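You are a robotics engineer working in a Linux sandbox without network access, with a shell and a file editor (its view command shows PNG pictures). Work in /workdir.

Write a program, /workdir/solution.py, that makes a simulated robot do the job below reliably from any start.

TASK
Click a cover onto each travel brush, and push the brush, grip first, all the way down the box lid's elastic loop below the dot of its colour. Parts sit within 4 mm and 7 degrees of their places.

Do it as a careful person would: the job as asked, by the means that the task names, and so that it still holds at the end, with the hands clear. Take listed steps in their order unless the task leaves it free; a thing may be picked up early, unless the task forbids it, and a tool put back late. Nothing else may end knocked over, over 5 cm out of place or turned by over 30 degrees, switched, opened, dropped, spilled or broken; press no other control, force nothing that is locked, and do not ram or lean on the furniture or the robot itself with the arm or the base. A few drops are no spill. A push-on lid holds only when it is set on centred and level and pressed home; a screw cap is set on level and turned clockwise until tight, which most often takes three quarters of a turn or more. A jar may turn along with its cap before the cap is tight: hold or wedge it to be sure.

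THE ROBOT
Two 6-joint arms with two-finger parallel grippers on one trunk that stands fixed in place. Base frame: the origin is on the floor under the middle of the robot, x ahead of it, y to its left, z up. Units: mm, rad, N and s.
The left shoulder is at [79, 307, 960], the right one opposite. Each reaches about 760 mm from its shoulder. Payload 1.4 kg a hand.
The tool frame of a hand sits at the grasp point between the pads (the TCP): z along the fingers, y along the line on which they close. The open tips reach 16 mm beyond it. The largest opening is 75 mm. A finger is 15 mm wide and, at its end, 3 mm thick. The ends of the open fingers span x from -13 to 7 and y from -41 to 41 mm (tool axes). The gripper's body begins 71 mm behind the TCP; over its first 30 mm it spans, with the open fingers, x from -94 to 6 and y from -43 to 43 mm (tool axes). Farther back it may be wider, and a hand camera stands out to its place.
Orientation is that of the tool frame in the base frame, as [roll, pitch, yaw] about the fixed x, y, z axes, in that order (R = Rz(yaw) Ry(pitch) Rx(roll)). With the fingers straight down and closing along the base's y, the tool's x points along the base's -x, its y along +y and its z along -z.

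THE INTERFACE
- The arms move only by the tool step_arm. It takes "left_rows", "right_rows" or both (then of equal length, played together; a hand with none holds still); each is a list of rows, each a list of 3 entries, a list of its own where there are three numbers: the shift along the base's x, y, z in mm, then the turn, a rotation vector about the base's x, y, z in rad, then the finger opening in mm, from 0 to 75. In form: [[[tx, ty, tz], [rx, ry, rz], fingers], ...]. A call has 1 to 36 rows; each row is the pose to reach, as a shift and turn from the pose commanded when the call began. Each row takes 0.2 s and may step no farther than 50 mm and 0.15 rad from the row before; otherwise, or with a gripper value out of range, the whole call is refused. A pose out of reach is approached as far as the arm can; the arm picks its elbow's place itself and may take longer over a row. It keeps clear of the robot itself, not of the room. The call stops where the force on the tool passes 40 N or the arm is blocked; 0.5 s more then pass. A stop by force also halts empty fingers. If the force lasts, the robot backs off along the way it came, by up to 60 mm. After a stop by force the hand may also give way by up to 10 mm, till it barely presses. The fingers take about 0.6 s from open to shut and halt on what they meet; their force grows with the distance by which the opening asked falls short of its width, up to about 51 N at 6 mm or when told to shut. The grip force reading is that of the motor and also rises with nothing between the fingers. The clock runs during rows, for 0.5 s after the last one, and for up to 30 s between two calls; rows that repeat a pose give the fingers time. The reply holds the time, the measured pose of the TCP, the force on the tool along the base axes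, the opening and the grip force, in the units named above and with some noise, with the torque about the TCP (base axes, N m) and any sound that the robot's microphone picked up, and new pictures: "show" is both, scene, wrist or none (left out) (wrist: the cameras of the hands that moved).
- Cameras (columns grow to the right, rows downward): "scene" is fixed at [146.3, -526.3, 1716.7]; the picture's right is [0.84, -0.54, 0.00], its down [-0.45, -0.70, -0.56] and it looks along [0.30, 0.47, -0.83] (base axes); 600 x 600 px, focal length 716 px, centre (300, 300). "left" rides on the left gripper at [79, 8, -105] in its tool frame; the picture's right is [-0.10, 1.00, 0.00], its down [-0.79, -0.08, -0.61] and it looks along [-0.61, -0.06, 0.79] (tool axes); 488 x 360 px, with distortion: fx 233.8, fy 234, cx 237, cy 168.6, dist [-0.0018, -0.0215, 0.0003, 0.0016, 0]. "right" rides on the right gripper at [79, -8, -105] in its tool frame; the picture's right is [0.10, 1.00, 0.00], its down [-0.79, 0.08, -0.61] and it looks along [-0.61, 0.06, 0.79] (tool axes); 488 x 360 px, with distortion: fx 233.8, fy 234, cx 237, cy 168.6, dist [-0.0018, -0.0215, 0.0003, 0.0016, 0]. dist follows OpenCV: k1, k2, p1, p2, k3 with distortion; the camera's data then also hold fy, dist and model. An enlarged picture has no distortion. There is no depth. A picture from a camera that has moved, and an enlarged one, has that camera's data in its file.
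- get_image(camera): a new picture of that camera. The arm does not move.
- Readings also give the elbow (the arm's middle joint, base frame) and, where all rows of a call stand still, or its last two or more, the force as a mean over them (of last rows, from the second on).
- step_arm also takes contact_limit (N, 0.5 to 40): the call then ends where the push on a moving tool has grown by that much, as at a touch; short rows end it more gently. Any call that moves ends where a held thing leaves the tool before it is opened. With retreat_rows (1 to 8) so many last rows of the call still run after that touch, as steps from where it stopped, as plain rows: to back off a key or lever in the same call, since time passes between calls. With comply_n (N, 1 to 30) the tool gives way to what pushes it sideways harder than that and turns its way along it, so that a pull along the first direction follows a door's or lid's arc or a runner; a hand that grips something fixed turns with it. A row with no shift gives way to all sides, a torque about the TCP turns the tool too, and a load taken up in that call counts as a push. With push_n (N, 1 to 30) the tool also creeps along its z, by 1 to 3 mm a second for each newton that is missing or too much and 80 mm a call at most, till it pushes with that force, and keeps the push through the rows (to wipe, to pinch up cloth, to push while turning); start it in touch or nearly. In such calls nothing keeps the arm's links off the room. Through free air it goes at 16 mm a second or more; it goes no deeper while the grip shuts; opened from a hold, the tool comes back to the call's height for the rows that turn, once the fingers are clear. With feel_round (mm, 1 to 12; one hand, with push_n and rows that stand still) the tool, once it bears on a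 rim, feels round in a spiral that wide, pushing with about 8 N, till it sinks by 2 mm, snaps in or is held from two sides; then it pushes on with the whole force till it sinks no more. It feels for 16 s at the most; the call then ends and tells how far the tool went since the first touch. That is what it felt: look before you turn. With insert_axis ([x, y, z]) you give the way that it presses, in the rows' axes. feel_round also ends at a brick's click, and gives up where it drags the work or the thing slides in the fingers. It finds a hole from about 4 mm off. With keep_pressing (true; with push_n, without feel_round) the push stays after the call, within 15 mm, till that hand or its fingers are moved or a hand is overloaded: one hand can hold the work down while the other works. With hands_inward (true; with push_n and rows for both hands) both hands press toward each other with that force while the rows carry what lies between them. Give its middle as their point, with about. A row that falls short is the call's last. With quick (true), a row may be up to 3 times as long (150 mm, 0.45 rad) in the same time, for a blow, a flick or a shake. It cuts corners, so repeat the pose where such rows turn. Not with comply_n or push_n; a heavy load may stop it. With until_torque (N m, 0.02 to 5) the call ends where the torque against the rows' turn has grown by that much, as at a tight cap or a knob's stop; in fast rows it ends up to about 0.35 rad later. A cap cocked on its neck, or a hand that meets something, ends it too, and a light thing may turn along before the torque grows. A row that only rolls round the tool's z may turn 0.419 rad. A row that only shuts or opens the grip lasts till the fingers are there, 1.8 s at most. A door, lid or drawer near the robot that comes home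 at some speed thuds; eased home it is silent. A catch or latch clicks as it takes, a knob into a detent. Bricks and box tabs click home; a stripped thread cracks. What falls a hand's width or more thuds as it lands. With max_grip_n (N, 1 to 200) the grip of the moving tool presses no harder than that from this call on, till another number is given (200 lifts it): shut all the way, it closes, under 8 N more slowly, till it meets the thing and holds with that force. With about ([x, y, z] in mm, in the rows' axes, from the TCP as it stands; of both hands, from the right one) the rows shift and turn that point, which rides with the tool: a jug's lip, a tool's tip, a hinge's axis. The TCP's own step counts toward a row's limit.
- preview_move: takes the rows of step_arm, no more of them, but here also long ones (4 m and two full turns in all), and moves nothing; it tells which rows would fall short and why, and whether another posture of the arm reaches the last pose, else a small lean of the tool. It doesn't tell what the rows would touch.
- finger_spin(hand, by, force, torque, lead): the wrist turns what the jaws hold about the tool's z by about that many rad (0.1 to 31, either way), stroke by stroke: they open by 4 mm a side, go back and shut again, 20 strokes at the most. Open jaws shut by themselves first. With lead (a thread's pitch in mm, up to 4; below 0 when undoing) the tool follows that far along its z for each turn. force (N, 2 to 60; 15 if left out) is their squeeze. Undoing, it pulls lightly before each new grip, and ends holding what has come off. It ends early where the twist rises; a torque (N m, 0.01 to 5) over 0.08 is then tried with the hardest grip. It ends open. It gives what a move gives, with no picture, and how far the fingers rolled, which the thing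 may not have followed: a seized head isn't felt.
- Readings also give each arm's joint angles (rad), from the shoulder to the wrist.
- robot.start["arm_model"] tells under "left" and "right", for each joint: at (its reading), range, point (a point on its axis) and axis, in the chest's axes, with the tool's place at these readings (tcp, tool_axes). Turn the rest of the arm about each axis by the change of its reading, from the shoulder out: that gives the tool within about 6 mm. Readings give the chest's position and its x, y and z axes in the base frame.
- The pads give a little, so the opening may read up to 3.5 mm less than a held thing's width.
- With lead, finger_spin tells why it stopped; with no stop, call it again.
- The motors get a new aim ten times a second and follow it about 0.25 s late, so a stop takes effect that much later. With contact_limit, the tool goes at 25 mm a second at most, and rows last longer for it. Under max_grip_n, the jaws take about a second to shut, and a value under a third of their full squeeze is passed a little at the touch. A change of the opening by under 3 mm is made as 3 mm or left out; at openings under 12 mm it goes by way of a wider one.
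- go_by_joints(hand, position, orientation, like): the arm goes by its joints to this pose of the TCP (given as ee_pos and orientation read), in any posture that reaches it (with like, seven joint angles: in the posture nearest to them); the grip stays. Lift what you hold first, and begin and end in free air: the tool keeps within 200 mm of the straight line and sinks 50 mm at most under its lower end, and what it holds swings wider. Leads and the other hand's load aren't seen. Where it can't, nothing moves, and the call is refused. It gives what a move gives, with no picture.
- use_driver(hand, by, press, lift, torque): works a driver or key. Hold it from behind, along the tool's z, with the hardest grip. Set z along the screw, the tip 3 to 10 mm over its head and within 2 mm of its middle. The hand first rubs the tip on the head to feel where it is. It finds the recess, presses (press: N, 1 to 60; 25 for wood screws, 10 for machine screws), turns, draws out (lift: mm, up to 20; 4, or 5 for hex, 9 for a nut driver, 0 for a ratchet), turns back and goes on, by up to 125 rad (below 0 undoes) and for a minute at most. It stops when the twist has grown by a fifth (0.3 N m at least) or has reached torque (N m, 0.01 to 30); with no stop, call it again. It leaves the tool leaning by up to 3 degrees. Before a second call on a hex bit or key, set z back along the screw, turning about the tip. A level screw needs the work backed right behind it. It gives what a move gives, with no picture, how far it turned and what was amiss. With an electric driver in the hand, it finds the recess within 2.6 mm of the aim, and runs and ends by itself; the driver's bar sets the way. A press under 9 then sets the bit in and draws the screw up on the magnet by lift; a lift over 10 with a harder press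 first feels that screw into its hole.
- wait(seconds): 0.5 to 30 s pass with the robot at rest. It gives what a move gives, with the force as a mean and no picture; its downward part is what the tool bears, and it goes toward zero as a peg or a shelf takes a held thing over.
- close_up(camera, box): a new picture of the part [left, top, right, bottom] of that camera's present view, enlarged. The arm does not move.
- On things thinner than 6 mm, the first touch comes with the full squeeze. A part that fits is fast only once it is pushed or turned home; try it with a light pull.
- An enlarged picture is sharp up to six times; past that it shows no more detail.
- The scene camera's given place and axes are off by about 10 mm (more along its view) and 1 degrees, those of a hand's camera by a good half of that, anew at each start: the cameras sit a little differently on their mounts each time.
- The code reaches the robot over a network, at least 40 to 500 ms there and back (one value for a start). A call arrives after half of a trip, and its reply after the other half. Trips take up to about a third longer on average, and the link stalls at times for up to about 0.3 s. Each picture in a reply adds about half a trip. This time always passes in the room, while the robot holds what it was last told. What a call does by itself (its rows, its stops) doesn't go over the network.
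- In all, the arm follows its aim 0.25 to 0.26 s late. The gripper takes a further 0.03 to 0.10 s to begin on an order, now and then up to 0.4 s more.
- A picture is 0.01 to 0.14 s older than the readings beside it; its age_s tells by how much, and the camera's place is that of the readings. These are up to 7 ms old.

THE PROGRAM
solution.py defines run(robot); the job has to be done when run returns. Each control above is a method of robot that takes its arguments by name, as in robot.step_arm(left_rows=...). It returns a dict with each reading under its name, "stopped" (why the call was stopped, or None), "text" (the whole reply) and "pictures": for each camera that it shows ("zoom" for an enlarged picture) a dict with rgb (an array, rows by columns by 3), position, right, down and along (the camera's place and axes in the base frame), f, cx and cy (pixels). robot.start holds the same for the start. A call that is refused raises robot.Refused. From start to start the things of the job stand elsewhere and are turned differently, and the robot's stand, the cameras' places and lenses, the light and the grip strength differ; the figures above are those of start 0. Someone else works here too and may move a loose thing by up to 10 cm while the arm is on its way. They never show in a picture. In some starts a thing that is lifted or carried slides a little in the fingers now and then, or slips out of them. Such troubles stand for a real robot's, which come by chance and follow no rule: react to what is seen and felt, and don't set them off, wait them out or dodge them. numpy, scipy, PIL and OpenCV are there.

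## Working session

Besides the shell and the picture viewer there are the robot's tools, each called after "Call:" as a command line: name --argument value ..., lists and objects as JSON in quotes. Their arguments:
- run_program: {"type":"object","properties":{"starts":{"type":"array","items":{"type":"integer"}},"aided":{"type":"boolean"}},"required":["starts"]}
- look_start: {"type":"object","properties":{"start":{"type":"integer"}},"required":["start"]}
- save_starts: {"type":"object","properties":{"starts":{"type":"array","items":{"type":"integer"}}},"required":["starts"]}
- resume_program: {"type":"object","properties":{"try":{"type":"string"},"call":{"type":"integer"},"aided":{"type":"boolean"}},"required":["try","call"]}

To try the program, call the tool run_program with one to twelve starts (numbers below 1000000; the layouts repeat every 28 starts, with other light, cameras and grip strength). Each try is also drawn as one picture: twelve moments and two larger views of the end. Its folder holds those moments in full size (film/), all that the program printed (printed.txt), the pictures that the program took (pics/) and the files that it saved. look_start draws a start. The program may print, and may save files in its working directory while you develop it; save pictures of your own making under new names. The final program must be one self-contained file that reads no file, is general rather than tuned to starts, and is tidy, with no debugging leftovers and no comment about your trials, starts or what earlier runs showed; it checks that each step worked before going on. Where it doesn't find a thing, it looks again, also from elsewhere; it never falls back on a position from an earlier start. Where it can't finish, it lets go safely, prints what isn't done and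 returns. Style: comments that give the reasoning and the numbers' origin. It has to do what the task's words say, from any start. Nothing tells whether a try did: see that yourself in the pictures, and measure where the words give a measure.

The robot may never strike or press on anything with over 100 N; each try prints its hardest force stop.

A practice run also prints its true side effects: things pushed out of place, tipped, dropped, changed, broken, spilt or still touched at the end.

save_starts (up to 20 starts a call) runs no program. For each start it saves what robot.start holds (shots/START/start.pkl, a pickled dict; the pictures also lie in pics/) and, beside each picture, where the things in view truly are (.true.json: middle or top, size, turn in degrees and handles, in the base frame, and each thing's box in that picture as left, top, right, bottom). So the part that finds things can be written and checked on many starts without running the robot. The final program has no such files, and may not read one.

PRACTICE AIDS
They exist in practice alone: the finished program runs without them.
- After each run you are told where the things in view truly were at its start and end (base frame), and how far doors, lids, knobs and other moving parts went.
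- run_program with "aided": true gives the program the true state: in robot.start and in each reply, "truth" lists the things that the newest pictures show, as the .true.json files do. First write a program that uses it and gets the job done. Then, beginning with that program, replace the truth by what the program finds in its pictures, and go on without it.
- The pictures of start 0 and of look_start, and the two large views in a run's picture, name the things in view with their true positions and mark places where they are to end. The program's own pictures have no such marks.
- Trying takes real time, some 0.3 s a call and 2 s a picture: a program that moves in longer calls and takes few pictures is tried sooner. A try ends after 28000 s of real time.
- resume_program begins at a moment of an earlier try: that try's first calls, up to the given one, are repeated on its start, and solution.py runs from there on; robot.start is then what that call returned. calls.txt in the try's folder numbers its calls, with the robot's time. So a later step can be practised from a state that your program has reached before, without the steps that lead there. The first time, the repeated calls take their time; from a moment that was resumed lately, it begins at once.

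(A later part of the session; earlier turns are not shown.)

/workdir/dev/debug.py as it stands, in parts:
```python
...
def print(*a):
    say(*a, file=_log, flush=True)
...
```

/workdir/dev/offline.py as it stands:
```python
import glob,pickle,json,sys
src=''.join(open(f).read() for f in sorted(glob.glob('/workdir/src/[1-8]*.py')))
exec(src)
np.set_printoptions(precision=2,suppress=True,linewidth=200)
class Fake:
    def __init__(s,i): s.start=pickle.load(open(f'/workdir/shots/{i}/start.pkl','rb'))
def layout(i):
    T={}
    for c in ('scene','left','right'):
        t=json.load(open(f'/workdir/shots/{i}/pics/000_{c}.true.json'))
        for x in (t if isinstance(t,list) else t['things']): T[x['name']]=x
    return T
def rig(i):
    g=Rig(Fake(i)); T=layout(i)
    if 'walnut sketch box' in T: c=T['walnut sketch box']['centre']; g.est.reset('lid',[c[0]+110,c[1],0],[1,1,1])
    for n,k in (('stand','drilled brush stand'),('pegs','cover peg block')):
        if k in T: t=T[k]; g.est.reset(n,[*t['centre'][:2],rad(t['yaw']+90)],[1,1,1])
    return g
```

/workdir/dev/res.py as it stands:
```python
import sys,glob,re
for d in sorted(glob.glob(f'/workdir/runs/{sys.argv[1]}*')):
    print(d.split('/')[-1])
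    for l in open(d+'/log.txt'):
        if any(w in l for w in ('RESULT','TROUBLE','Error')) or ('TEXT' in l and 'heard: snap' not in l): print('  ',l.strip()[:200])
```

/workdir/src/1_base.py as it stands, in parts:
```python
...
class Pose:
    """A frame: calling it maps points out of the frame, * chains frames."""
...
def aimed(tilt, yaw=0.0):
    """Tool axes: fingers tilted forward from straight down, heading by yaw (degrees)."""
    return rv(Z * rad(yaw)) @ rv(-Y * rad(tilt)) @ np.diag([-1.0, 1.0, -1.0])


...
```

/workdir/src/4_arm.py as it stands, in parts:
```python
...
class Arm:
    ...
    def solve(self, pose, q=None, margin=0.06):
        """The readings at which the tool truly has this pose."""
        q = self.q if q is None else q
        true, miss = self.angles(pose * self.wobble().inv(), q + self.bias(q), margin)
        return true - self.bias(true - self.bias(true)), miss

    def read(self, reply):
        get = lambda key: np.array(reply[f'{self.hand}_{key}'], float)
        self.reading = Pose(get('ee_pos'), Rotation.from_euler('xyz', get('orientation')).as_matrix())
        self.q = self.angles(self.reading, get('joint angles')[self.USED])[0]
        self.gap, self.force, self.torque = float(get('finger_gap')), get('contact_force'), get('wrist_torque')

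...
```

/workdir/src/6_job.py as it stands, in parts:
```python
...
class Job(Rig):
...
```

Call:
run_program --starts '[0,26]'

```text
start 0: the program ran to its end; ended at 27 s after 22 calls; force stops 0; side effects: none; picture: runs/014_start0/film.png
truly, at the start (base frame, mm): walnut sketch box middle [440.0, -140.0, 760.0], turned -90.0 degrees; red travel brush middle [471.0, 75.0, 798.0], turned -80.0 degrees; yellow travel brush middle [456.0, 154.0, 799.0], turned -80.0 degrees; green travel brush middle [478.0, 36.0, 800.0], turned -80.0 degrees; blue travel brush middle [463.0, 114.0, 801.0], turned -80.0 degrees; brass travel cover middle [488.0, -292.0, 798.0], turned -95.0 degrees; brass travel cover middle [485.0, -332.0, 798.0], turned -95.0 degrees; brass travel cover middle [481.0, -372.0, 798.0], turned -95.0 degrees; brass travel cover middle [477.0, -412.0, 798.0], turned -95.0 degrees; label middle [666.0, 445.0, 815.0], turned -90.0 degrees; drilled brush stand middle [467.0, 95.0, 757.0], turned -80.0 degrees; cover peg block middle [483.0, -352.0, 759.0], turned -95.0 degrees; teal mailer right front ear middle [527.0, 690.0, 741.0], turned to -0.0 degrees (shut 90.0, open 0.0); teal mailer right inner wall middle [610.0, 623.0, 741.0], turned to 0.0 degrees (shut 90.0, open 0.0)
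truly, at the end (base frame, mm): walnut sketch box middle [440.0, -140.0, 760.0], turned -90.0 degrees; red travel brush middle [471.0, 75.0, 798.0], turned -80.0 degrees; yellow travel brush middle [456.0, 154.0, 799.0], turned -80.0 degrees; green travel brush middle [478.0, 36.0, 800.0], turned -80.0 degrees; blue travel brush middle [463.0, 114.0, 801.0], turned -80.0 degrees; brass travel cover middle [488.0, -292.0, 798.0], turned -95.0 degrees; brass travel cover middle [485.0, -332.0, 798.0], turned -95.0 degrees; brass travel cover middle [481.0, -372.0, 798.0], turned -95.0 degrees; brass travel cover middle [477.0, -412.0, 798.0], turned -95.0 degrees; cover peg block middle [483.0, -352.0, 759.0], turned -95.0 degrees; blue brush loop middle [582.0, -191.0, 795.0], slid to -0.0 (shut 0.0, open 3.0); green brush loop middle [582.0, -157.0, 795.0], slid to -0.0 (shut 0.0, open 3.0); yellow brush loop middle [582.0, -123.0, 795.0], slid to -0.0 (shut 0.0, open 3.0); red brush loop middle [582.0, -89.0, 795.0], slid to -0.0 (shut 0.0, open 3.0); walnut box lid middle [647.0, -140.0, 832.0], turned to 145.0 degrees (shut 0.0, open 145.0); drilled brush stand middle [467.0, 95.0, 757.0], turned -80.0 degrees
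truly, parts that move: teal mailer right front ear turns from 90 (shut) to 0 (open) degrees: -0 at the start, -0 to -0 on the way, -0 at the end; teal mailer right inner wall turns from 90 (shut) to 0 (open) degrees: 0 at the start, 0 to 0 on the way, 0 at the end; blue brush loop slides from 0 (shut) to 3 (open) mm: -0 at the start, -0 to -0 on the way, -0 at the end; green brush loop slides from 0 (shut) to 3 (open) mm: -0 at the start, -0 to -0 on the way, -0 at the end; yellow brush loop slides from 0 (shut) to 3 (open) mm: -0 at the start, -0 to -0 on the way, -0 at the end; red brush loop slides from 0 (shut) to 3 (open) mm: -0 at the start, -0 to -0 on the way, -0 at the end; walnut box lid turns from 0 (shut) to 145 (open) degrees: 145 at the start, 145 to 145 on the way, 145 at the end
TROUBLE the right arm cannot reach 17

start 26: the program ran to its end; ended at 28 s after 21 calls; force stops 0; side effects: none; picture: runs/014_start26/film.png
truly, at the start (base frame, mm): walnut sketch box middle [440.0, 10.0, 760.0], turned -90.0 degrees; red travel brush middle [511.0, 213.0, 798.0], turned -90.0 degrees; yellow travel brush middle [512.0, 293.0, 799.0], turned -90.0 degrees; green travel brush middle [511.0, 173.0, 800.0], turned -90.0 degrees; blue travel brush middle [511.0, 253.0, 801.0], turned -90.0 degrees; brass travel cover middle [457.0, -173.0, 798.0], turned -74.0 degrees; brass travel cover middle [468.0, -211.0, 798.0], turned -74.0 degrees; brass travel cover middle [478.0, -250.0, 798.0], turned -74.0 degrees; brass travel cover middle [489.0, -288.0, 798.0], turned -74.0 degrees; cover peg block middle [473.0, -230.0, 759.0], turned -74.0 degrees; drilled brush stand middle [511.0, 233.0, 757.0], turned -90.0 degrees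; first toggle clip middle [620.0, -545.0, 773.0], turned to 115.0 degrees (shut 0.0, open 115.0)
truly, at the end (base frame, mm): walnut sketch box middle [440.0, 10.0, 760.0], turned -90.0 degrees; red travel brush middle [511.0, 213.0, 798.0], turned -90.0 degrees; yellow travel brush middle [512.0, 293.0, 799.0], turned -90.0 degrees; green travel brush middle [511.0, 173.0, 800.0], turned -90.0 degrees; blue travel brush middle [511.0, 253.0, 801.0], turned -90.0 degrees; brass travel cover middle [457.0, -173.0, 798.0], turned -74.0 degrees; brass travel cover middle [468.0, -211.0, 798.0], turned -74.0 degrees; brass travel cover middle [478.0, -250.0, 798.0], turned -74.0 degrees; brass travel cover middle [489.0, -288.0, 798.0], turned -74.0 degrees; cover peg block middle [473.0, -230.0, 759.0], turned -74.0 degrees; drilled brush stand middle [511.0, 233.0, 757.0], turned -90.0 degrees
truly, parts that move: first toggle clip turns from 0 (shut) to 115 (open) degrees: 115 at the start, 115 to 115 on the way, 115 at the end; red brush loop slides from 0 (shut) to 3 (open) mm: -0 at the start, -0 to -0 on the way, -0 at the end; yellow brush loop slides from 0 (shut) to 3 (open) mm: -0 at the start, -0 to -0 on the way, -0 at the end; green brush loop slides from 0 (shut) to 3 (open) mm: -0 at the start, -0 to -0 on the way, -0 at the end; blue brush loop slides from 0 (shut) to 3 (open) mm: -0 at the start, -0 to -0 on the way, -0 at the end; walnut box lid turns from 0 (shut) to 145 (open) degrees: 145 at the start, 145 to 145 on the way, 145 at the end
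TROUBLE the right arm cannot reach 16
```

```bash
cd /workdir; python3 dev/res.py 014
```

```text
014_start0
   TROUBLE the right arm cannot reach 17
014_start26
   TROUBLE the right arm cannot reach 16
```

```bash
cd /workdir; grep -v TRUE runs/014_start0/log.txt | tail -6 | cut -c1-160; cat > /tmp/t.py <<'E'
exec(open('/workdir/dev/offline.py').read())
g=rig(0)
for z in (970,1000,1030):
  for th in (0,5,15):
    print(z,th,[int(g.right.solve(Pose([x,y,z],aimed(th)))[1]) for x,y in ((260,-280),(310,-280),(380,-280),(260,-120),(310,-40),(380,-40),(310,50))])
print([ (h,g.arms[h].solve(Job.PARK[h])[1]) for h in ()], g.left.solve(Job.PARK['left']), g.right.solve(Job.PARK['right']))
E
python3 /tmp/t.py
```

```text
    right wobble [ 0.02  0.    0.06  0.   -0.    0.  ] +- [0.91 0.91 0.9  0.   0.   0.  ]
    table [739.94] +- [4.62]
    slope [0.61] +- [0.03]
    lid [0. 0. 0.] +- [50.  50.   0.3]
    stand [454.78  86.71   0.15] +- [11.43 14.    0.06]
    pegs [ 486.36 -352.52   -0.09] +- [ 8.75 15.24  0.06]
970 0 [0, 0, 0, 0, 0, 30, 52]
970 5 [0, 0, 0, 0, 0, 0, 11]
970 15 [0, 0, 0, 0, 0, 0, 0]
1000 0 [0, 0, 0, 0, 14, 111, 152]
1000 5 [0, 0, 0, 0, 0, 41, 107]
1000 15 [0, 0, 0, 0, 0, 0, 0]
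1030 0 [13, 14, 41, 15, 69, 121, 114]
1030 5 [0, 0, 4, 0, 33, 124, 77]
1030 15 [0, 0, 0, 0, 0, 7, 72]
[] (array([-0.36, -0.12,  1.8 ,  1.37,  1.56, -0.18]), np.float64(0.00024388777210104898)) (array([-0.07, -0.03,  1.71,  1.36,  1.56, -0.07]), np.float64(0.002300802877561416))
```

```bash
cd /workdir && ls && wc -l src/*.py dev/*.py && cat src/1_base.py src/2_vision.py
```

```text
__pycache__
dev
pics
runs
shots
solution.py
src
start0
   67 src/1_base.py
  214 src/2_vision.py
   95 src/3_things.py
  285 src/4_arm.py
  100 src/5_rig.py
  395 src/6_job.py
   39 dev/base0.py
   78 dev/common.py
   69 dev/debug.py
   12 dev/e1.py
   51 dev/e2.py
   45 dev/e3.py
   14 dev/e4.py
   48 dev/fitgeo.py
   25 dev/geo.py
   33 dev/kin.py
   14 dev/mont.py
  124 dev/motion.py
   18 dev/offline.py
    5 dev/res.py
  148 dev/vision.py
    8 dev/viz.py
 1887 total
import cv2
import numpy as np
from scipy.spatial.transform import Rotation

X, Y, Z = np.eye(3)
rad = np.radians


def rv(v):
    """Rotation matrix of a rotation vector."""
    return cv2.Rodrigues(np.array(v, float))[0]


def log(R):
    return Rotation.from_matrix(R).as_rotvec()


def norm(v):
    return np.linalg.norm(v, axis=-1)


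def unit(v):
    v = np.asarray(v, float)
    return v / (norm(v)[..., None] + 1e-12)


class Pose:
    """A frame: calling it maps points out of the frame, * chains frames."""

    def __init__(self, p=(0, 0, 0), R=None):
        self.p = np.array(p, float)
        self.R = np.eye(3) if R is None else np.array(R, float)

    def __call__(self, points):
        return np.asarray(points, float) @ self.R.T + self.p

    def __mul__(self, other):
        return Pose(self(other.p), self.R @ other.R)

    def __add__(self, shift):
        return Pose(self.p + shift, self.R)

    def inv(self):
        return Pose(-self.R.T @ self.p, self.R.T)

    def moved(self, d, centre):
        """Turned by d[3:] about centre, then shifted by d[:3]."""
        R = rv(d[3:])
        return Pose(centre + d[:3] + R @ (self.p - centre), R @ self.R)

    def minus(self, other, about=(0, 0, 0)):
        """Shift of the point `about`, and turn, that lead from the other frame to this one."""
        return np.r_[self(about) - other(about), log(self.R @ other.R.T)]

    def toward(self, other, share):
        return self.moved(other.minus(self) * share, self.p)


def aimed(tilt, yaw=0.0):
    """Tool axes: fingers tilted forward from straight down, heading by yaw (degrees)."""
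    return rv(Z * rad(yaw)) @ rv(-Y * rad(tilt)) @ np.diag([-1.0, 1.0, -1.0])


class Trouble(Exception):
    """A step did not come out as it should."""


class View:
    """An undistorted picture and the pose of its camera (x right, y down, z along)."""

    def __init__(self, picture, cam):
        self.rgb, self.f, self.cam = picture['rgb'], picture['f'], cam
        self.centre = np.array([picture['cx'], picture['cy']]) - 0.5
        self.size = np.array(self.rgb.shape[1::-1])
        # Brightness and two colour contrasts, scaled by the picture's own light.
        im = self.rgb.astype(np.float32)
        r, g, b = cv2.split(im / max(np.percentile(im.mean(2), 75), 20.0))
        self.tones = cv2.merge([(r + g + b) / 3, 1.2 * (r - g), 1.2 * ((r + g) / 2 - b)])
        self.free = np.ones(r.shape, np.uint8)

    def project(self, points):
        q = self.cam.inv()(points)
        return self.centre + self.f * q[..., :2] / np.maximum(q[..., 2:], 5.0)

    def ray(self, uv):
        xy = (np.asarray(uv, float) - self.centre) / self.f
        return unit(np.concatenate([xy, np.ones_like(xy[..., :1])], -1) @ self.cam.R.T)

    def sample(self, image, uv):
        flat = np.asarray(uv, np.float32).reshape(len(uv), -1, 2)
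        out = cv2.remap(image, flat[..., 0], flat[..., 1], cv2.INTER_LINEAR, borderMode=cv2.BORDER_REPLICATE)
        return out.reshape(np.shape(uv)[:-1] + image.shape[2:])

    def sees(self, uv):
        i = np.clip(np.round(uv), 0, self.size - 1).astype(int)
        return np.all((uv > 2) & (uv < self.size - 3), -1) & (self.free[i[..., 1], i[..., 0]] > 0)

    def hide(self, points, margin=4):
        """Leave out what lies behind the convex body with these corners."""
        hull = cv2.convexHull(np.clip(self.project(points), -9000, 9000).astype(np.int32))
        cv2.fillConvexPoly(self.free, hull, 0)
        cv2.polylines(self.free, [hull], True, 0, 2 * margin + 1)

    def edge_maps(self):
        """How much of an edge lies near each fourth pixel, for eight directions."""
        soft = cv2.GaussianBlur(self.tones, (0, 0), 1.3)
        gx, gy = cv2.Sobel(soft, -1, 1, 0) / 8, cv2.Sobel(soft, -1, 0, 1) / 8
        xx, xy, yy = (gx * gx).sum(2), (gx * gy).sum(2), (gy * gy).sum(2)
        strength = np.clip((np.sqrt(xx + yy) - 0.006) / 0.02, 0, 1) * self.free
        twice = np.arctan2(2 * xy, xx - yy)
        maps = []
        for k in range(8):
            e = (strength * np.maximum(np.cos(twice - k * np.pi / 4), 0) ** 2).astype(np.float32)
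            e = cv2.GaussianBlur(cv2.dilate(e, np.ones((5, 5))), (0, 0), 1.5)
            maps.append((e - 0.7 * cv2.blur(e, (31, 31)))[::4, ::4])
        return np.array(maps)


class Sketch:
    """Points along a thing's edges as seen from an eye, in the thing's own frame."""

    def __init__(self, eye):
        self.eye, self.points, self.tangents, self.tags, self.solids, self.rods = eye, [], [], [], [], []

    def add(self, points, tangents, tag):
        self.points.append(points)
        self.tangents.append(np.broadcast_to(tangents, points.shape))
        self.tags += [tag] * len(points)

    def line(self, a, b, tag='', step=3.0):
        a, b = np.array(a, float), np.array(b, float)
        n = max(1, round(norm(b - a) / step))
        self.add(a + np.outer((np.arange(n) + 0.5) / n, b - a), unit(b - a), tag)

    def path(self, corners, tag='', step=3.0):
        for a, b in zip(corners, corners[1:]):
            self.line(a, b, tag, step)

    def arc(self, centre, e1, e2, radius, tag='', span=np.pi, n=12):
        """The arc that reaches `span` to either side of the direction e2."""
        t = (span * (2 * (np.arange(n) + 0.5) / n - 1))[:, None]
        self.add(centre + radius * (np.sin(t) * e1 + np.cos(t) * e2), np.cos(t) * e1 - np.sin(t) * e2, tag)

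    def solid(self, low, high):
        self.solids.append((np.array(low, float), np.array(high, float)))

    def block(self, x, y, low, high):
        self.solid((-x, -y, low), (x, y, high))
        corners = [(-x, -y), (x, -y), (x, y), (-x, y), (-x, -y)]
        self.path([(*c, high) for c in corners], 'block', 5)
        for c in corners[:4]:
            self.line((*c, low), (*c, high), 'block', 5)

    def rod(self, foot, profile, tag, rings=(), step=3.0):
        """A turned part along z: profile is (height, radius) pairs, rings are (height, radius,
        facing) of end faces, of which the half that shows in the outline is drawn."""
        foot, profile = np.array(foot, float), np.array(profile, float)
        side = unit(np.cross(Z, self.eye - foot))
        front = np.cross(side, Z)
        for (h0, r0), (h1, r1) in zip(profile, profile[1:]):
            if h1 - h0 > 1.5:
                for k in (-1, 1):
                    self.line(foot + h0 * Z + k * r0 * side, foot + h1 * Z + k * r1 * side, tag, step)
        for h, r, facing in rings:
            shows = facing * ((self.eye - foot)[2] - h) > 0
            self.arc(foot + h * Z, side, -front if shows else front, r, tag + '.', 0.3 * np.pi, round(15 / step))
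        self.rods.append((foot, profile))

    def visible(self):
        points = np.concatenate(self.points)
        far, d = norm(points - self.eye), unit(points - self.eye) + 1e-9
        shown = np.ones(len(points), bool)
        for low, high in self.solids:
            t0, t1 = (low + 0.3 - self.eye) / d, (high - 0.3 - self.eye) / d
            enter, leave = np.minimum(t0, t1).max(1), np.maximum(t0, t1).min(1)
            shown &= ~((enter < leave) & (enter < far - 0.5) & (leave > 0))
        for foot, profile in self.rods:
            w = self.eye - foot
            t = -(d[:, :2] @ w[:2]) / (d[:, :2] ** 2).sum(1)
            q = w + t[:, None] * d
            radius = np.interp(q[:, 2], *profile.T, left=-9, right=-9)
            shown &= ~((norm(q[:, :2]) < radius + 0.7) & (t < far - 8))
        return points[shown], np.concatenate(self.tangents)[shown], np.array(self.tags)[shown]


def trace(view, model, pose):
    """The model's edge points that the view shows: points, pixels, picture normals, tags."""
    sketch = Sketch(pose.inv()(view.cam.p))
    model(sketch)
    points, tangents, tags = sketch.visible()
    uv = view.project(pose(points))
    t = unit(view.project(pose(points + 0.5 * tangents)) - uv)
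    ok = view.sees(uv) & (view.cam.inv()(pose(points))[:, 2] > 20)
    return points[ok], uv[ok], np.c_[-t[ok, 1], t[ok, 0]], tags[ok]


def seek(view, uv, normals, reach):
    """For each point, the offset along its normal of the best edge within reach, and its strength."""
    k = int(np.ceil(reach)) + 3
    across, along = np.arange(-k, k + 1), np.arange(-3, 4, 1.5)
    tangents = np.c_[normals[:, 1], -normals[:, 0]]
    grid = (uv[:, None, None] + across[:, None, None] * normals[:, None, None]
            + along[:, None] * tangents[:, None, None])
    p = view.sample(view.tones, grid).mean(2)
    g = norm(p[:, 4:] + 1.5 * p[:, 3:-1] - 1.5 * p[:, 1:-3] - p[:, :-4]) / 2.5
    mid = g[:, 1:-1]
    worth = ((mid >= g[:, :-2]) & (mid >= g[:, 2:])) * np.sqrt(np.minimum(mid, 0.25))
    worth *= np.exp(-0.5 * (across[3:-3] / (0.8 * reach)) ** 2)
    best = worth.argmax(1)
    a, b, c = (g[np.arange(len(g)), best + j] for j in range(3))
    return across[3:-3][best] + np.clip(0.5 * (a - c) / np.minimum(a - 2 * b + c, -1e-6), -0.5, 0.5), b * worth.any(1)


class Fit:
    """A model laid on pictures: pose, covariance, and for each edge point how well it was met."""

    def __init__(self, pose, cov, hits, tags):
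        self.pose, self.cov, self.hits, self.tags = pose, cov, hits, tags
        self.score = hits.sum() / (len(hits) + 20)  # a few points prove little

    def share(self, tag):
        """The share of the points with this tag that lie on edges, and their number."""
        hits = self.hits[self.tags == tag]
        return (hits.mean() if len(hits) else 0.0), len(hits)


def refine(views, model, pose, about, spread, prior=None, reaches=(10, 7, 5, 3, 2, 2)):
    """Robust least squares on the distances to the nearest edges, in a narrowing search.
    spread is the covariance, or six deviations, of the prior pose at the model's point `about`."""
    prior, spread = prior or pose, np.array(spread, float)
    stiff = np.linalg.inv(spread) if spread.ndim == 2 else np.diag(spread ** -2)
    for reach in reaches:
        found = []
        for view in views:
            points, uv, normals, tags = trace(view, model, pose)
            if len(points):
                offset, strength = seek(view, uv, normals, reach)
                weight = np.clip((strength - 0.02) / 0.06, 0, 1)  # grain stays under 0.02
                found.append((view, points, normals, (uv * normals).sum(1) + offset, weight, tags))
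        if not found:
            return Fit(prior, np.linalg.inv(stiff), np.zeros(0), np.array([], str))
        for _ in range(4):
            H, b, hits = stiff.copy(), stiff @ prior.minus(pose, about), []
            for view, points, normals, goal, weight, _ in found:
                world = pose(points)
                q = view.cam.inv()(world)
                z = q[:, 2:]
                G = (view.f / z * np.c_[normals, -(normals * q[:, :2]).sum(1, keepdims=True) / z]) @ view.cam.R.T
                J = np.c_[G, np.cross(world - pose(about), G)]
                miss = goal - (view.project(world) * normals).sum(1)
                w = weight / (1 + (miss / (0.3 * reach)) ** 2) ** 2 / 4  # as if 2 px each: they err together
                H += J.T @ (J * w[:, None])
                b += J.T @ (w * miss)
                hits.append(weight * np.exp(-0.5 * (miss / 1.2) ** 2))
            pose = pose.moved(np.linalg.solve(H, b), pose(about))
    return Fit(pose, np.linalg.inv(H), np.concatenate(hits), np.concatenate([f[5] for f in found]))


def locate(views, model, pose, about, spread, span, variants=(np.zeros(6),), tries=4):
    """Slide the model, in each variant of its pose, up to span pixels over the first view;
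    refine the best matches and return the best fit."""
    view, k = views[0], int(span / 4) + 1
    maps = np.pad(view.edge_maps(), ((0, 0), (k, k + 1), (k, k + 1)))
    matches = []
    for d in variants:
        variant = pose.moved(d, pose(about))
        _, uv, normals, _ = trace(view, model, variant)
        direction = np.round(np.arctan2(normals[:, 1], normals[:, 0]) / (np.pi / 8)).astype(int) % 8
        votes = np.zeros((2 * k + 1, 2 * k + 1), np.float32)
        for a, (i, j) in zip(direction, np.round(uv / 4).astype(int)):
            votes += maps[a, j:j + 2 * k + 1, i:i + 2 * k + 1] / (len(uv) + 20)
        for j, i in zip(*np.nonzero((votes == cv2.dilate(votes, np.ones((7, 7)))) & (votes > 0))):
            matches.append((votes[j, i], variant, 4.0 * np.array([i - k, j - k])))
    starts = [pose]
    for _, variant, shift in sorted(matches, key=lambda m: -m[0])[:tries]:
        uv = view.project(variant(about))
        swing = np.cross(view.ray(uv), view.ray(uv + shift))
        starts.append(variant.moved(np.r_[0, 0, 0, swing], view.cam.p))
    return max((refine(views, model, s, about, spread, pose) for s in starts), key=lambda f: f.score)
```

```bash
cd /workdir && cat src/3_things.py src/4_arm.py
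```

```text
# Sizes in mm, measured in enlarged pictures. Stand and peg block have z up from the table and
# their row along y. The lid has x from the hinge to the dots, y to the left, z out of its open face.
PITCH, LOOP_PITCH = 40.0, 34.0
COVER, RADIUS = 80.0, 5.85
PEG_FOOT, STAND_FOOT, STAND_TOP = 18.0, 12.0, 34.0
GRIP, BRUSH = 44.0, 95.0
FLOOR, WALL, LOOP_MOUTH, DOT = -13.4, 8.1, 42.1, 164.5
HINGE = 40.0
COVER_PROFILE = [(0, RADIUS), (76.5, RADIUS), (COVER, 4.0)]
GRIP_PROFILE = [(0, 3.6), (8.2, RADIUS), (GRIP, RADIUS)]
BRUSH_PROFILE = GRIP_PROFILE + [(GRIP + 0.1, 4.6), (50, 4.6), (52, 4.0), (56, 4.0), (72.5, 2.7), (77, 3.2), (95, 0.1)]
COVERED_PROFILE = GRIP_PROFILE + [(GRIP + h, r) for h, r in COVER_PROFILE[1:]]
LENGTH = {'cover': COVER, 'covered': GRIP + COVER, 'brush': BRUSH}
TIP = np.array([0.0, 0.0, 13.2])


def place(k, pitch=PITCH):
    return Y * (k - 1.5) * pitch


def cut(profile, low, high=999):
    h, r = np.array(profile).T
    ends = np.clip([low, high], h[0], h[-1])
    return [(x, np.interp(x, h, r)) for x in [ends[0], *h[(h > ends[0]) & (h < ends[1])], ends[1]]]


def draw_fingers(sketch, gap):
    for k in (-1, 1):
        y = k * gap / 2
        sketch.path([(6, y, 13.2), (-4.75, y, 13.2), (-19.2, y, -2.8)], step=1)
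        sketch.line((6, y + k * 3.36, 11.7), (6, y + k * 6.42, -5.8), step=1)
        sketch.line((6, y + k * 0.8, 14), (6, y + k * 2.2, 14), step=0.3)


def hand_bodies(gap):
    """Convex bodies that hold the hand, in its tool frame."""
    bodies = [[(x, y, z) for x in (-94, 7) for y in (-75, 75) for z in (-62, -100)]]
    rings = [(14.2, -5, 3.4), (-6, -23, 6.7), (-25, -55, 17), (-44, -75, 27), (-64, -90, 27)]
    for k in (-1, 1):
        for pair in zip(rings, rings[1:]):
            bodies.append([(x, k * (gap / 2 + t), z) for z, back, thick in pair for x in (6.5, back) for t in (0, thick)])
    return bodies


def draw_lid(sketch):
    w, near, far, rim = 88.0, -0.6, 218.6, 8.7
    sketch.path([(near, -w, 0), (far, -w, 0), (far, w, 0), (near, w, 0)], 'rim', 8)
    x0, x1, y = near + rim, far - rim, w - rim
    sketch.path([(x0, -y, 0), (x1, -y, 0), (x1, y, 0), (x0, y, 0), (x0, -y, 0)], 'rim', 8)
    sketch.solid((near, -w, -24), (x0, w, 0))
    sketch.solid((near, -w, -24), (far, -y, 0))
    sketch.solid((near, y, -24), (far, w, 0))
    for k in range(4):
        at = place(k, LOOP_PITCH)
        sketch.arc(at + [DOT, 0, FLOOR], X, Y, 6.35, 'dot', n=16)
        at = at - 9.5 * Z
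        sketch.arc(at + LOOP_MOUTH * X, Y, Z, 8.5, 'loop', 0.38 * np.pi, 8)
        sketch.arc(at + 28 * X, Y, Z, 8.2, 'loop', 0.3 * np.pi, 6)
        side = unit(np.cross(X, sketch.eye - at))
        for s in (-8.2, 8.2):
            sketch.line(at + 29 * X + s * side, at + 38 * X + s * side, 'loop', 2.5)


def draw_part(sketch, kind, low=0.0):
    if kind == 'cover':
        sketch.rod((0, 0, 0), COVER_PROFILE, 'cover', [(0, RADIUS, -1), (COVER, 4.0, 1)], 1.5)
    elif kind == 'brush':
        sketch.rod((0, 0, 0), cut(BRUSH_PROFILE, low), 'brush', step=1.5)
    else:
        sketch.rod((0, 0, 0), cut(COVERED_PROFILE, low, GRIP), 'grip', [] if low else [(0, 3.6, -1)], 1.5)
        sketch.rod(GRIP * Z, COVER_PROFILE, 'cover', [(COVER, 4.0, 1)], 1.5)
        side = unit(np.cross(Z, sketch.eye))
        sketch.arc(GRIP * Z, side, np.cross(side, Z), RADIUS, 'seam', 0.3 * np.pi, 10)


def draw_pegs(sketch, holds):
    sketch.block(34.8, 84.7, 0, 17.2)
    for k, what in enumerate(holds):
        if what:
            sketch.rod(place(k) + PEG_FOOT * Z, COVER_PROFILE, f'part{k}', [(COVER, 4.0, 1)])


def draw_stand(sketch, holds):
    sketch.block(34.9, 85.1, 0, 11.4)
    sketch.block(21.9, 85.0, 11.4, STAND_TOP)
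    for k, what in enumerate(holds):
        foot = place(k) + STAND_FOOT * Z
        if what == 'brush':
            sketch.rod(foot, cut(BRUSH_PROFILE, STAND_TOP - STAND_FOOT), f'part{k}')
        elif what:
            sketch.rod(foot, cut(COVERED_PROFILE, STAND_TOP - STAND_FOOT), f'part{k}')
        else:
            sketch.arc(place(k) + STAND_TOP * Z, X, Y, 6.5, f'hole{k}')


class Estimate:
    """One Kalman filter for all that is only roughly known: how each arm's readings err and
    where the things stand. Each sight of a thing from a hand improves both."""

    def __init__(self):
        self.x, self.cov, self.slices = np.zeros(0), np.zeros((0, 0)), {}

    def add(self, name, mean, deviation):
        n = len(self.x)
        self.slices[name] = slice(n, n + len(deviation))
        self.x = np.r_[self.x, np.zeros(len(deviation))]
        self.cov = np.pad(self.cov, (0, len(deviation)))
        self.reset(name, mean, deviation)

    def __getitem__(self, name):
        return self.x[self.slices[name]]

    def reset(self, name, mean, deviation):
        self.fade(name, 0.0, deviation)
        self.x[self.slices[name]] = mean

    def fade(self, name, keep, fresh):
        """Keep this share of a quantity and add a fresh, unknown part."""
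        s = self.slices[name]
        self.x[s] *= keep
        self.cov[s] *= keep
        self.cov[:, s] *= keep
        self.cov[s, s] += np.diag(np.square(fresh))

    def slope(self, miss):
        x, at, columns = self.x, miss(), []
        for step in np.eye(len(x)) * 1e-5:
            self.x = x + step
            columns.append((at - miss()) / 1e-5)
        self.x = x
        return at, np.array(columns).T

    def update(self, miss, noise, limit=np.inf):
        """miss() gives seen minus expected. A sight more surprising than limit is left out."""
        x0 = self.x.copy()
        for first in (True, False):
            r, H = self.slope(miss)
            r = r + H @ (self.x - x0)
            S = np.linalg.inv(H @ self.cov @ H.T + noise)
            if first:
                self.surprise = np.sqrt(r @ S @ r)
                if self.surprise > limit:
                    return False
            gain = self.cov @ H.T @ S
            self.x = x0 + gain @ r
        keep = np.eye(len(x0)) - gain @ H
        self.cov = keep @ self.cov @ keep.T + gain @ noise @ gain.T
        return True


class Arm:
    """One arm. Poses given to it and by it are true ones; q are the joint readings."""
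    USED = [0, 1, 3, 4, 5, 6]
    STIFFNESS = np.array([80, 80, 80, 10, 10, 10.0]) * 1000
    WOBBLE = np.r_[[0.9] * 3, [0.004] * 3]

    def __init__(self, rig, hand):
        self.rig, self.hand, self.est = rig, hand, rig.est
        start = rig.robot.start
        model = start['arm_model'][hand]
        chest = np.round(np.array(start['chest position']) / 5) * 5
        self.zero, self.range, self.points, self.axes = (
            np.array(model[key])[self.USED] for key in ('at', 'range', 'point', 'axis'))
        self.points, self.axes = self.points + chest, unit(self.axes)
        self.tool = Pose(model['tcp'] + chest, Rotation.from_matrix(np.transpose(model['tool_axes'])).as_matrix())
        self.read(start)
        self.command, self.opening, self.seen_from = self.q, self.gap, self.reading
        self.extra = np.zeros((2, 6))
        self.load = self.seat = None  # the kind of part held, and its frame in the tool frame
        picture = start['pictures'][hand]
        axes = Rotation.from_matrix(np.c_[picture['right'], picture['down'], picture['along']]).as_matrix()
        self.mount = self.reading.inv() * Pose(picture['position'], axes)
        self.lens = picture['f'], np.array([picture['cx'], picture['cy']]), np.array(picture['rgb'].shape[1::-1])
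        self.est.add(hand + ' zero', 0, [0.035] * 5 + [0.05])
        self.est.add(hand + ' sag', [0.004, 0.017, 0.005], [0.004, 0.006, 0.005])
        self.est.add(hand + ' mount', 0, [0.005] * 3)
        self.est.add(hand + ' wobble', 0, self.WOBBLE)

    def chain(self, q):
        """The tool's pose and Jacobian at these joint angles."""
        R, t, points, axes = np.eye(3), np.zeros(3), [], []
        for angle, point, axis in zip(q - self.zero, self.points, self.axes):
            points.append(R @ point + t)
            axes.append(R @ axis)
            R = R @ rv(axis * angle)
            t = points[-1] - R @ point
        pose = Pose(t, R) * self.tool
        return pose, np.r_[np.cross(axes, pose.p - points).T, np.transpose(axes)]

    def angles(self, pose, q, margin=0.0):
        """Damped least squares from q; also gives what is missing (mm, 1 rad as 200 mm)."""
        w = np.array([1, 1, 1, 200, 200, 200.0])
        for _ in range(60):
            at, J = self.chain(q)
            miss, J = pose.minus(at) * w, J * w[:, None]
            step = np.linalg.solve(J.T @ J + 30 * np.eye(6), J.T @ miss)
            if norm(miss) < 0.01 or norm(step) < 1e-5:
                break
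            q = np.clip(q + step * min(1, 0.4 / abs(step).max()), self.range[:, 0] + margin, self.range[:, 1] - margin)
        return q, norm(miss)

    def bias(self, q):
        """True minus read angles: fixed offsets, and sag by the hand's lever (per 500 mm)."""
        levers = self.chain(q)[1][2, 1:4] / 500
        return self.est[self.hand + ' zero'] - np.r_[0, self.est[self.hand + ' sag'] * levers, 0, 0]

    def wobble(self):
        d = self.est[self.hand + ' wobble']
        return Pose(d[:3], rv(d[3:]))

    def pose(self, q=None):
        q = self.q if q is None else q
        return self.chain(q + self.bias(q))[0] * self.wobble()

    def camera(self, q=None):
        return self.pose(q) * self.mount.moved(np.r_[0, 0, 0, self.est[self.hand + ' mount']], TIP)

    def solve(self, pose, q=None, margin=0.06):
        """The readings at which the tool truly has this pose."""
        q = self.q if q is None else q
        true, miss = self.angles(pose * self.wobble().inv(), q + self.bias(q), margin)
        return true - self.bias(true - self.bias(true)), miss

    def read(self, reply):
        get = lambda key: np.array(reply[f'{self.hand}_{key}'], float)
        self.reading = Pose(get('ee_pos'), Rotation.from_euler('xyz', get('orientation')).as_matrix())
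        self.q = self.angles(self.reading, get('joint angles')[self.USED])[0]
        self.gap, self.force, self.torque = float(get('finger_gap')), get('contact_force'), get('wrist_torque')

    def band(self, q):
        """How far each joint trails its command by friction."""
        radius = norm((self.chain(q)[0].p - self.points[0])[:2])
        return np.array([8, 0.052 * radius, 17, 23, 20, 15]) / 1000

    def lead(self, q, sign):
        return sign * (self.band(q) + np.where(sign > 0, self.extra[0], self.extra[1]))

    def strain(self, q, force, at=(0, 0, 0)):
        """By how much the command must lie beyond q to press with this force at a tool point."""
        pose, J = self.chain(q)
        return J.T @ np.r_[force, np.cross(pose.R @ np.array(at, float), force)] / self.STIFFNESS

    def send(self, commands, **options):
        """Play joint commands as rows, adding rows where a step would pass 50 mm or 0.15 rad."""
        path, last = [], self.command
        for q in np.clip(commands, self.range[:, 0] + 0.005, self.range[:, 1] - 0.005):
            d = self.chain(q)[0].minus(self.chain(last)[0])
            n = int(np.ceil(max(0.1, norm(d[:3]) / 36, norm(d[3:]) / 0.11, abs(q - last).max() / 0.12)))
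            path += [last + (q - last) * (i + 1) / n for i in range(n)]
            last = q
        for i in range(0, len(path), 36):
            begin = self.chain(self.command)[0]
            steps = [self.chain(q)[0].minus(begin) for q in path[i:i + 36]]
            rows = [[d[:3].tolist(), d[3:].tolist(), float(self.opening)] for d in steps]
            reply = self.rig.call('step_arm', **{self.hand + '_rows': rows}, **options)
            self.command = path[i:i + 36][-1]
            if reply['stopped']:
                self.resync()
                raise Trouble(f"{self.hand} arm stopped: {reply['stopped']}")
        return reply

    def resync(self):
        self.rig.call('wait', seconds=1.0)
        self.command = self.q + self.chain(self.q)[1].T @ np.r_[self.force, 1000 * self.torque] / self.STIFFNESS

    def follow(self, path, **options):
        """Go through joint angles, each joint's command leading by its friction."""
        commands, last, lead = [], self.q, self.command - self.q
        for q in path:
            moving = np.clip(abs(q - last) / 0.004, 0, 1)
            lead = lead * (1 - moving) + moving * self.lead(q, np.sign(q - last))
            commands.append(q + lead)
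            last = q
        return self.send(commands + commands[-1:] * 2, **options)

    def line(self, goal, step=20.0, **options):
        """Go straight to a pose, by step mm a row."""
        begin, path = self.pose(), [self.q]
        d = goal.minus(begin)
        n = int(np.ceil(max(0.1, norm(d[:3]) / step, norm(d[3:]) / 0.08)))
        for i in range(n):
            q, miss = self.solve(begin.toward(goal, (i + 1) / n), path[-1])
            path.append(q)
        if miss > 3:
            raise Trouble(f'{self.hand} arm cannot reach')
        return self.follow(path[1:], **options)

    def swing(self, corners):
        """Go through these joint angles, easing in and out of each leg."""
        path, last = [], self.q
        for q in corners:
            n = int(np.ceil(abs(q - last).max() / 0.07)) + 2
            path += [last + (q - last) * s for s in (1 - np.cos(np.linspace(0, np.pi, n + 1)[1:])) / 2]
            last = q
        return self.follow(path)

    def reaches(self, poses):
        return all(self.solve(pose, margin=0.14)[1] < 1 for pose in poses)

    def heading(self, point):
        d = point - self.points[0]
        return np.degrees(np.arctan2(d[1], d[0]))

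    def part(self):
        """The frame of the part that the hand holds."""
        return self.pose() * self.seat

    def settle(self, goal, at=(0, 0, 0), mm=0.7, degrees=1.0, rounds=10):
        """Close in on a pose against friction."""
        goal, last = self.chain(self.solve(goal)[0])[0], np.zeros(6)
        w = np.r_[[1 / mm] * 3, [1 / rad(degrees)] * 3]
        for left in range(rounds, -1, -1):
            miss = goal.minus(self.reading, at) * w
            if max(norm(miss[:3]), norm(miss[3:])) < 1 or not left:
                return norm(miss[:3]) * mm
            J = self.chain(self.q)[1]
            J[:3] += np.cross(J[3:].T, self.reading.R @ np.array(at, float)).T
            J *= w[:, None]
            jerk = (norm(J.T) * [0.001, 0.0025, 0.0025, 0.0015, 0.0015, 0.0015]) ** 2
            choices = []
            for bits in range(1, 64):
                on = (bits >> np.arange(6) & 1) > 0
                step = np.zeros(6)
                step[on] = np.linalg.lstsq(J[:, on], miss, rcond=None)[0]
                choices.append((norm(J @ step - miss) ** 2 + (0.15 * jerk + 0.01) @ on, bits, step))
            step = min(choices)[2]
            sign, before = np.sign(step), self.q
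            anew = self.q + step + self.lead(self.q, sign) - 0.003 * sign
            onward = self.command + sign * np.maximum(abs(step), 0.0015)
            self.send([np.where(sign == 0, (self.q + self.command) / 2, np.where(sign == last, onward, anew))] * 3)
            last = sign
            trailed = np.clip((self.command - self.q) * sign - self.band(self.q), -0.015, 0.015)
            for j in np.nonzero((self.q - before) * sign > 0.002)[0]:
                k = int(sign[j] < 0)
                self.extra[k, j] += 0.4 * (trailed[j] - self.extra[k, j])

    def grip(self, opening, **options):
        self.opening = opening
        return self.send([self.command] * 5, **options)

    def look(self, points=None, margin=20, mask=True):
        """An undistorted picture, enlarged to these points with a margin (mm) round them."""
        f, centre, size = self.lens
        corner, extent = np.zeros(2), size
        if points is not None:
            q = self.camera().inv()(points).reshape(-1, 3)
            depth = np.maximum(q[:, 2:], 30)
            low, high = (np.clip(centre + pick(f * (q[:, :2] + m) / depth, 0), 0, size)
                         for pick, m in ((np.min, -margin), (np.max, margin)))
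            extent = size * np.clip(((high - low) / size).max(), 1 / 6, 1)
            corner = np.clip((low + high - extent) / 2, 0, size - extent)
        reply = self.rig.call('close_up', camera=self.hand, box=np.r_[corner, corner + extent].tolist())
        view = View(reply['pictures']['zoom'], self.camera())
        view.q = self.q
        if mask:
            for body in hand_bodies(self.gap):
                view.hide(self.pose()(body))
            other = self.rig.left if self is self.rig.right else self.rig.right
            for body in hand_bodies(other.gap):
                if view.cam.inv()(other.pose()(body))[:, 2].min() > 20:
                    view.hide(other.pose()(body), 6)
        return view

    def calibrate(self):
        """Find where the camera truly sits, from the open fingertips in its picture."""
        model = lambda sketch: draw_fingers(sketch, self.gap)
        depths = [np.r_[self.mount.R[:, 2] * d, 0, 0, 0] for d in range(-20, 21, 5)]
        tips = [np.array([[6, y, 13.2], [-15, y, 2]]) for y in (-self.gap / 2, self.gap / 2)]
        for groups, margin, span in (([np.concatenate(tips)], 25, 60), (tips, 8, 10)):
            views = [self.look(self.pose()(points), margin, mask=False) for points in groups]
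            for view in views:
                view.cam = self.mount
            fit = locate(views, model, Pose(), TIP, [10] * 3 + [0.008] * 3, span, depths, 8)
            self.rig.note('fingers', views, model, fit)
            if fit.score < 0.6:
                return False
            self.mount = fit.pose.inv() * self.mount
        return True
```

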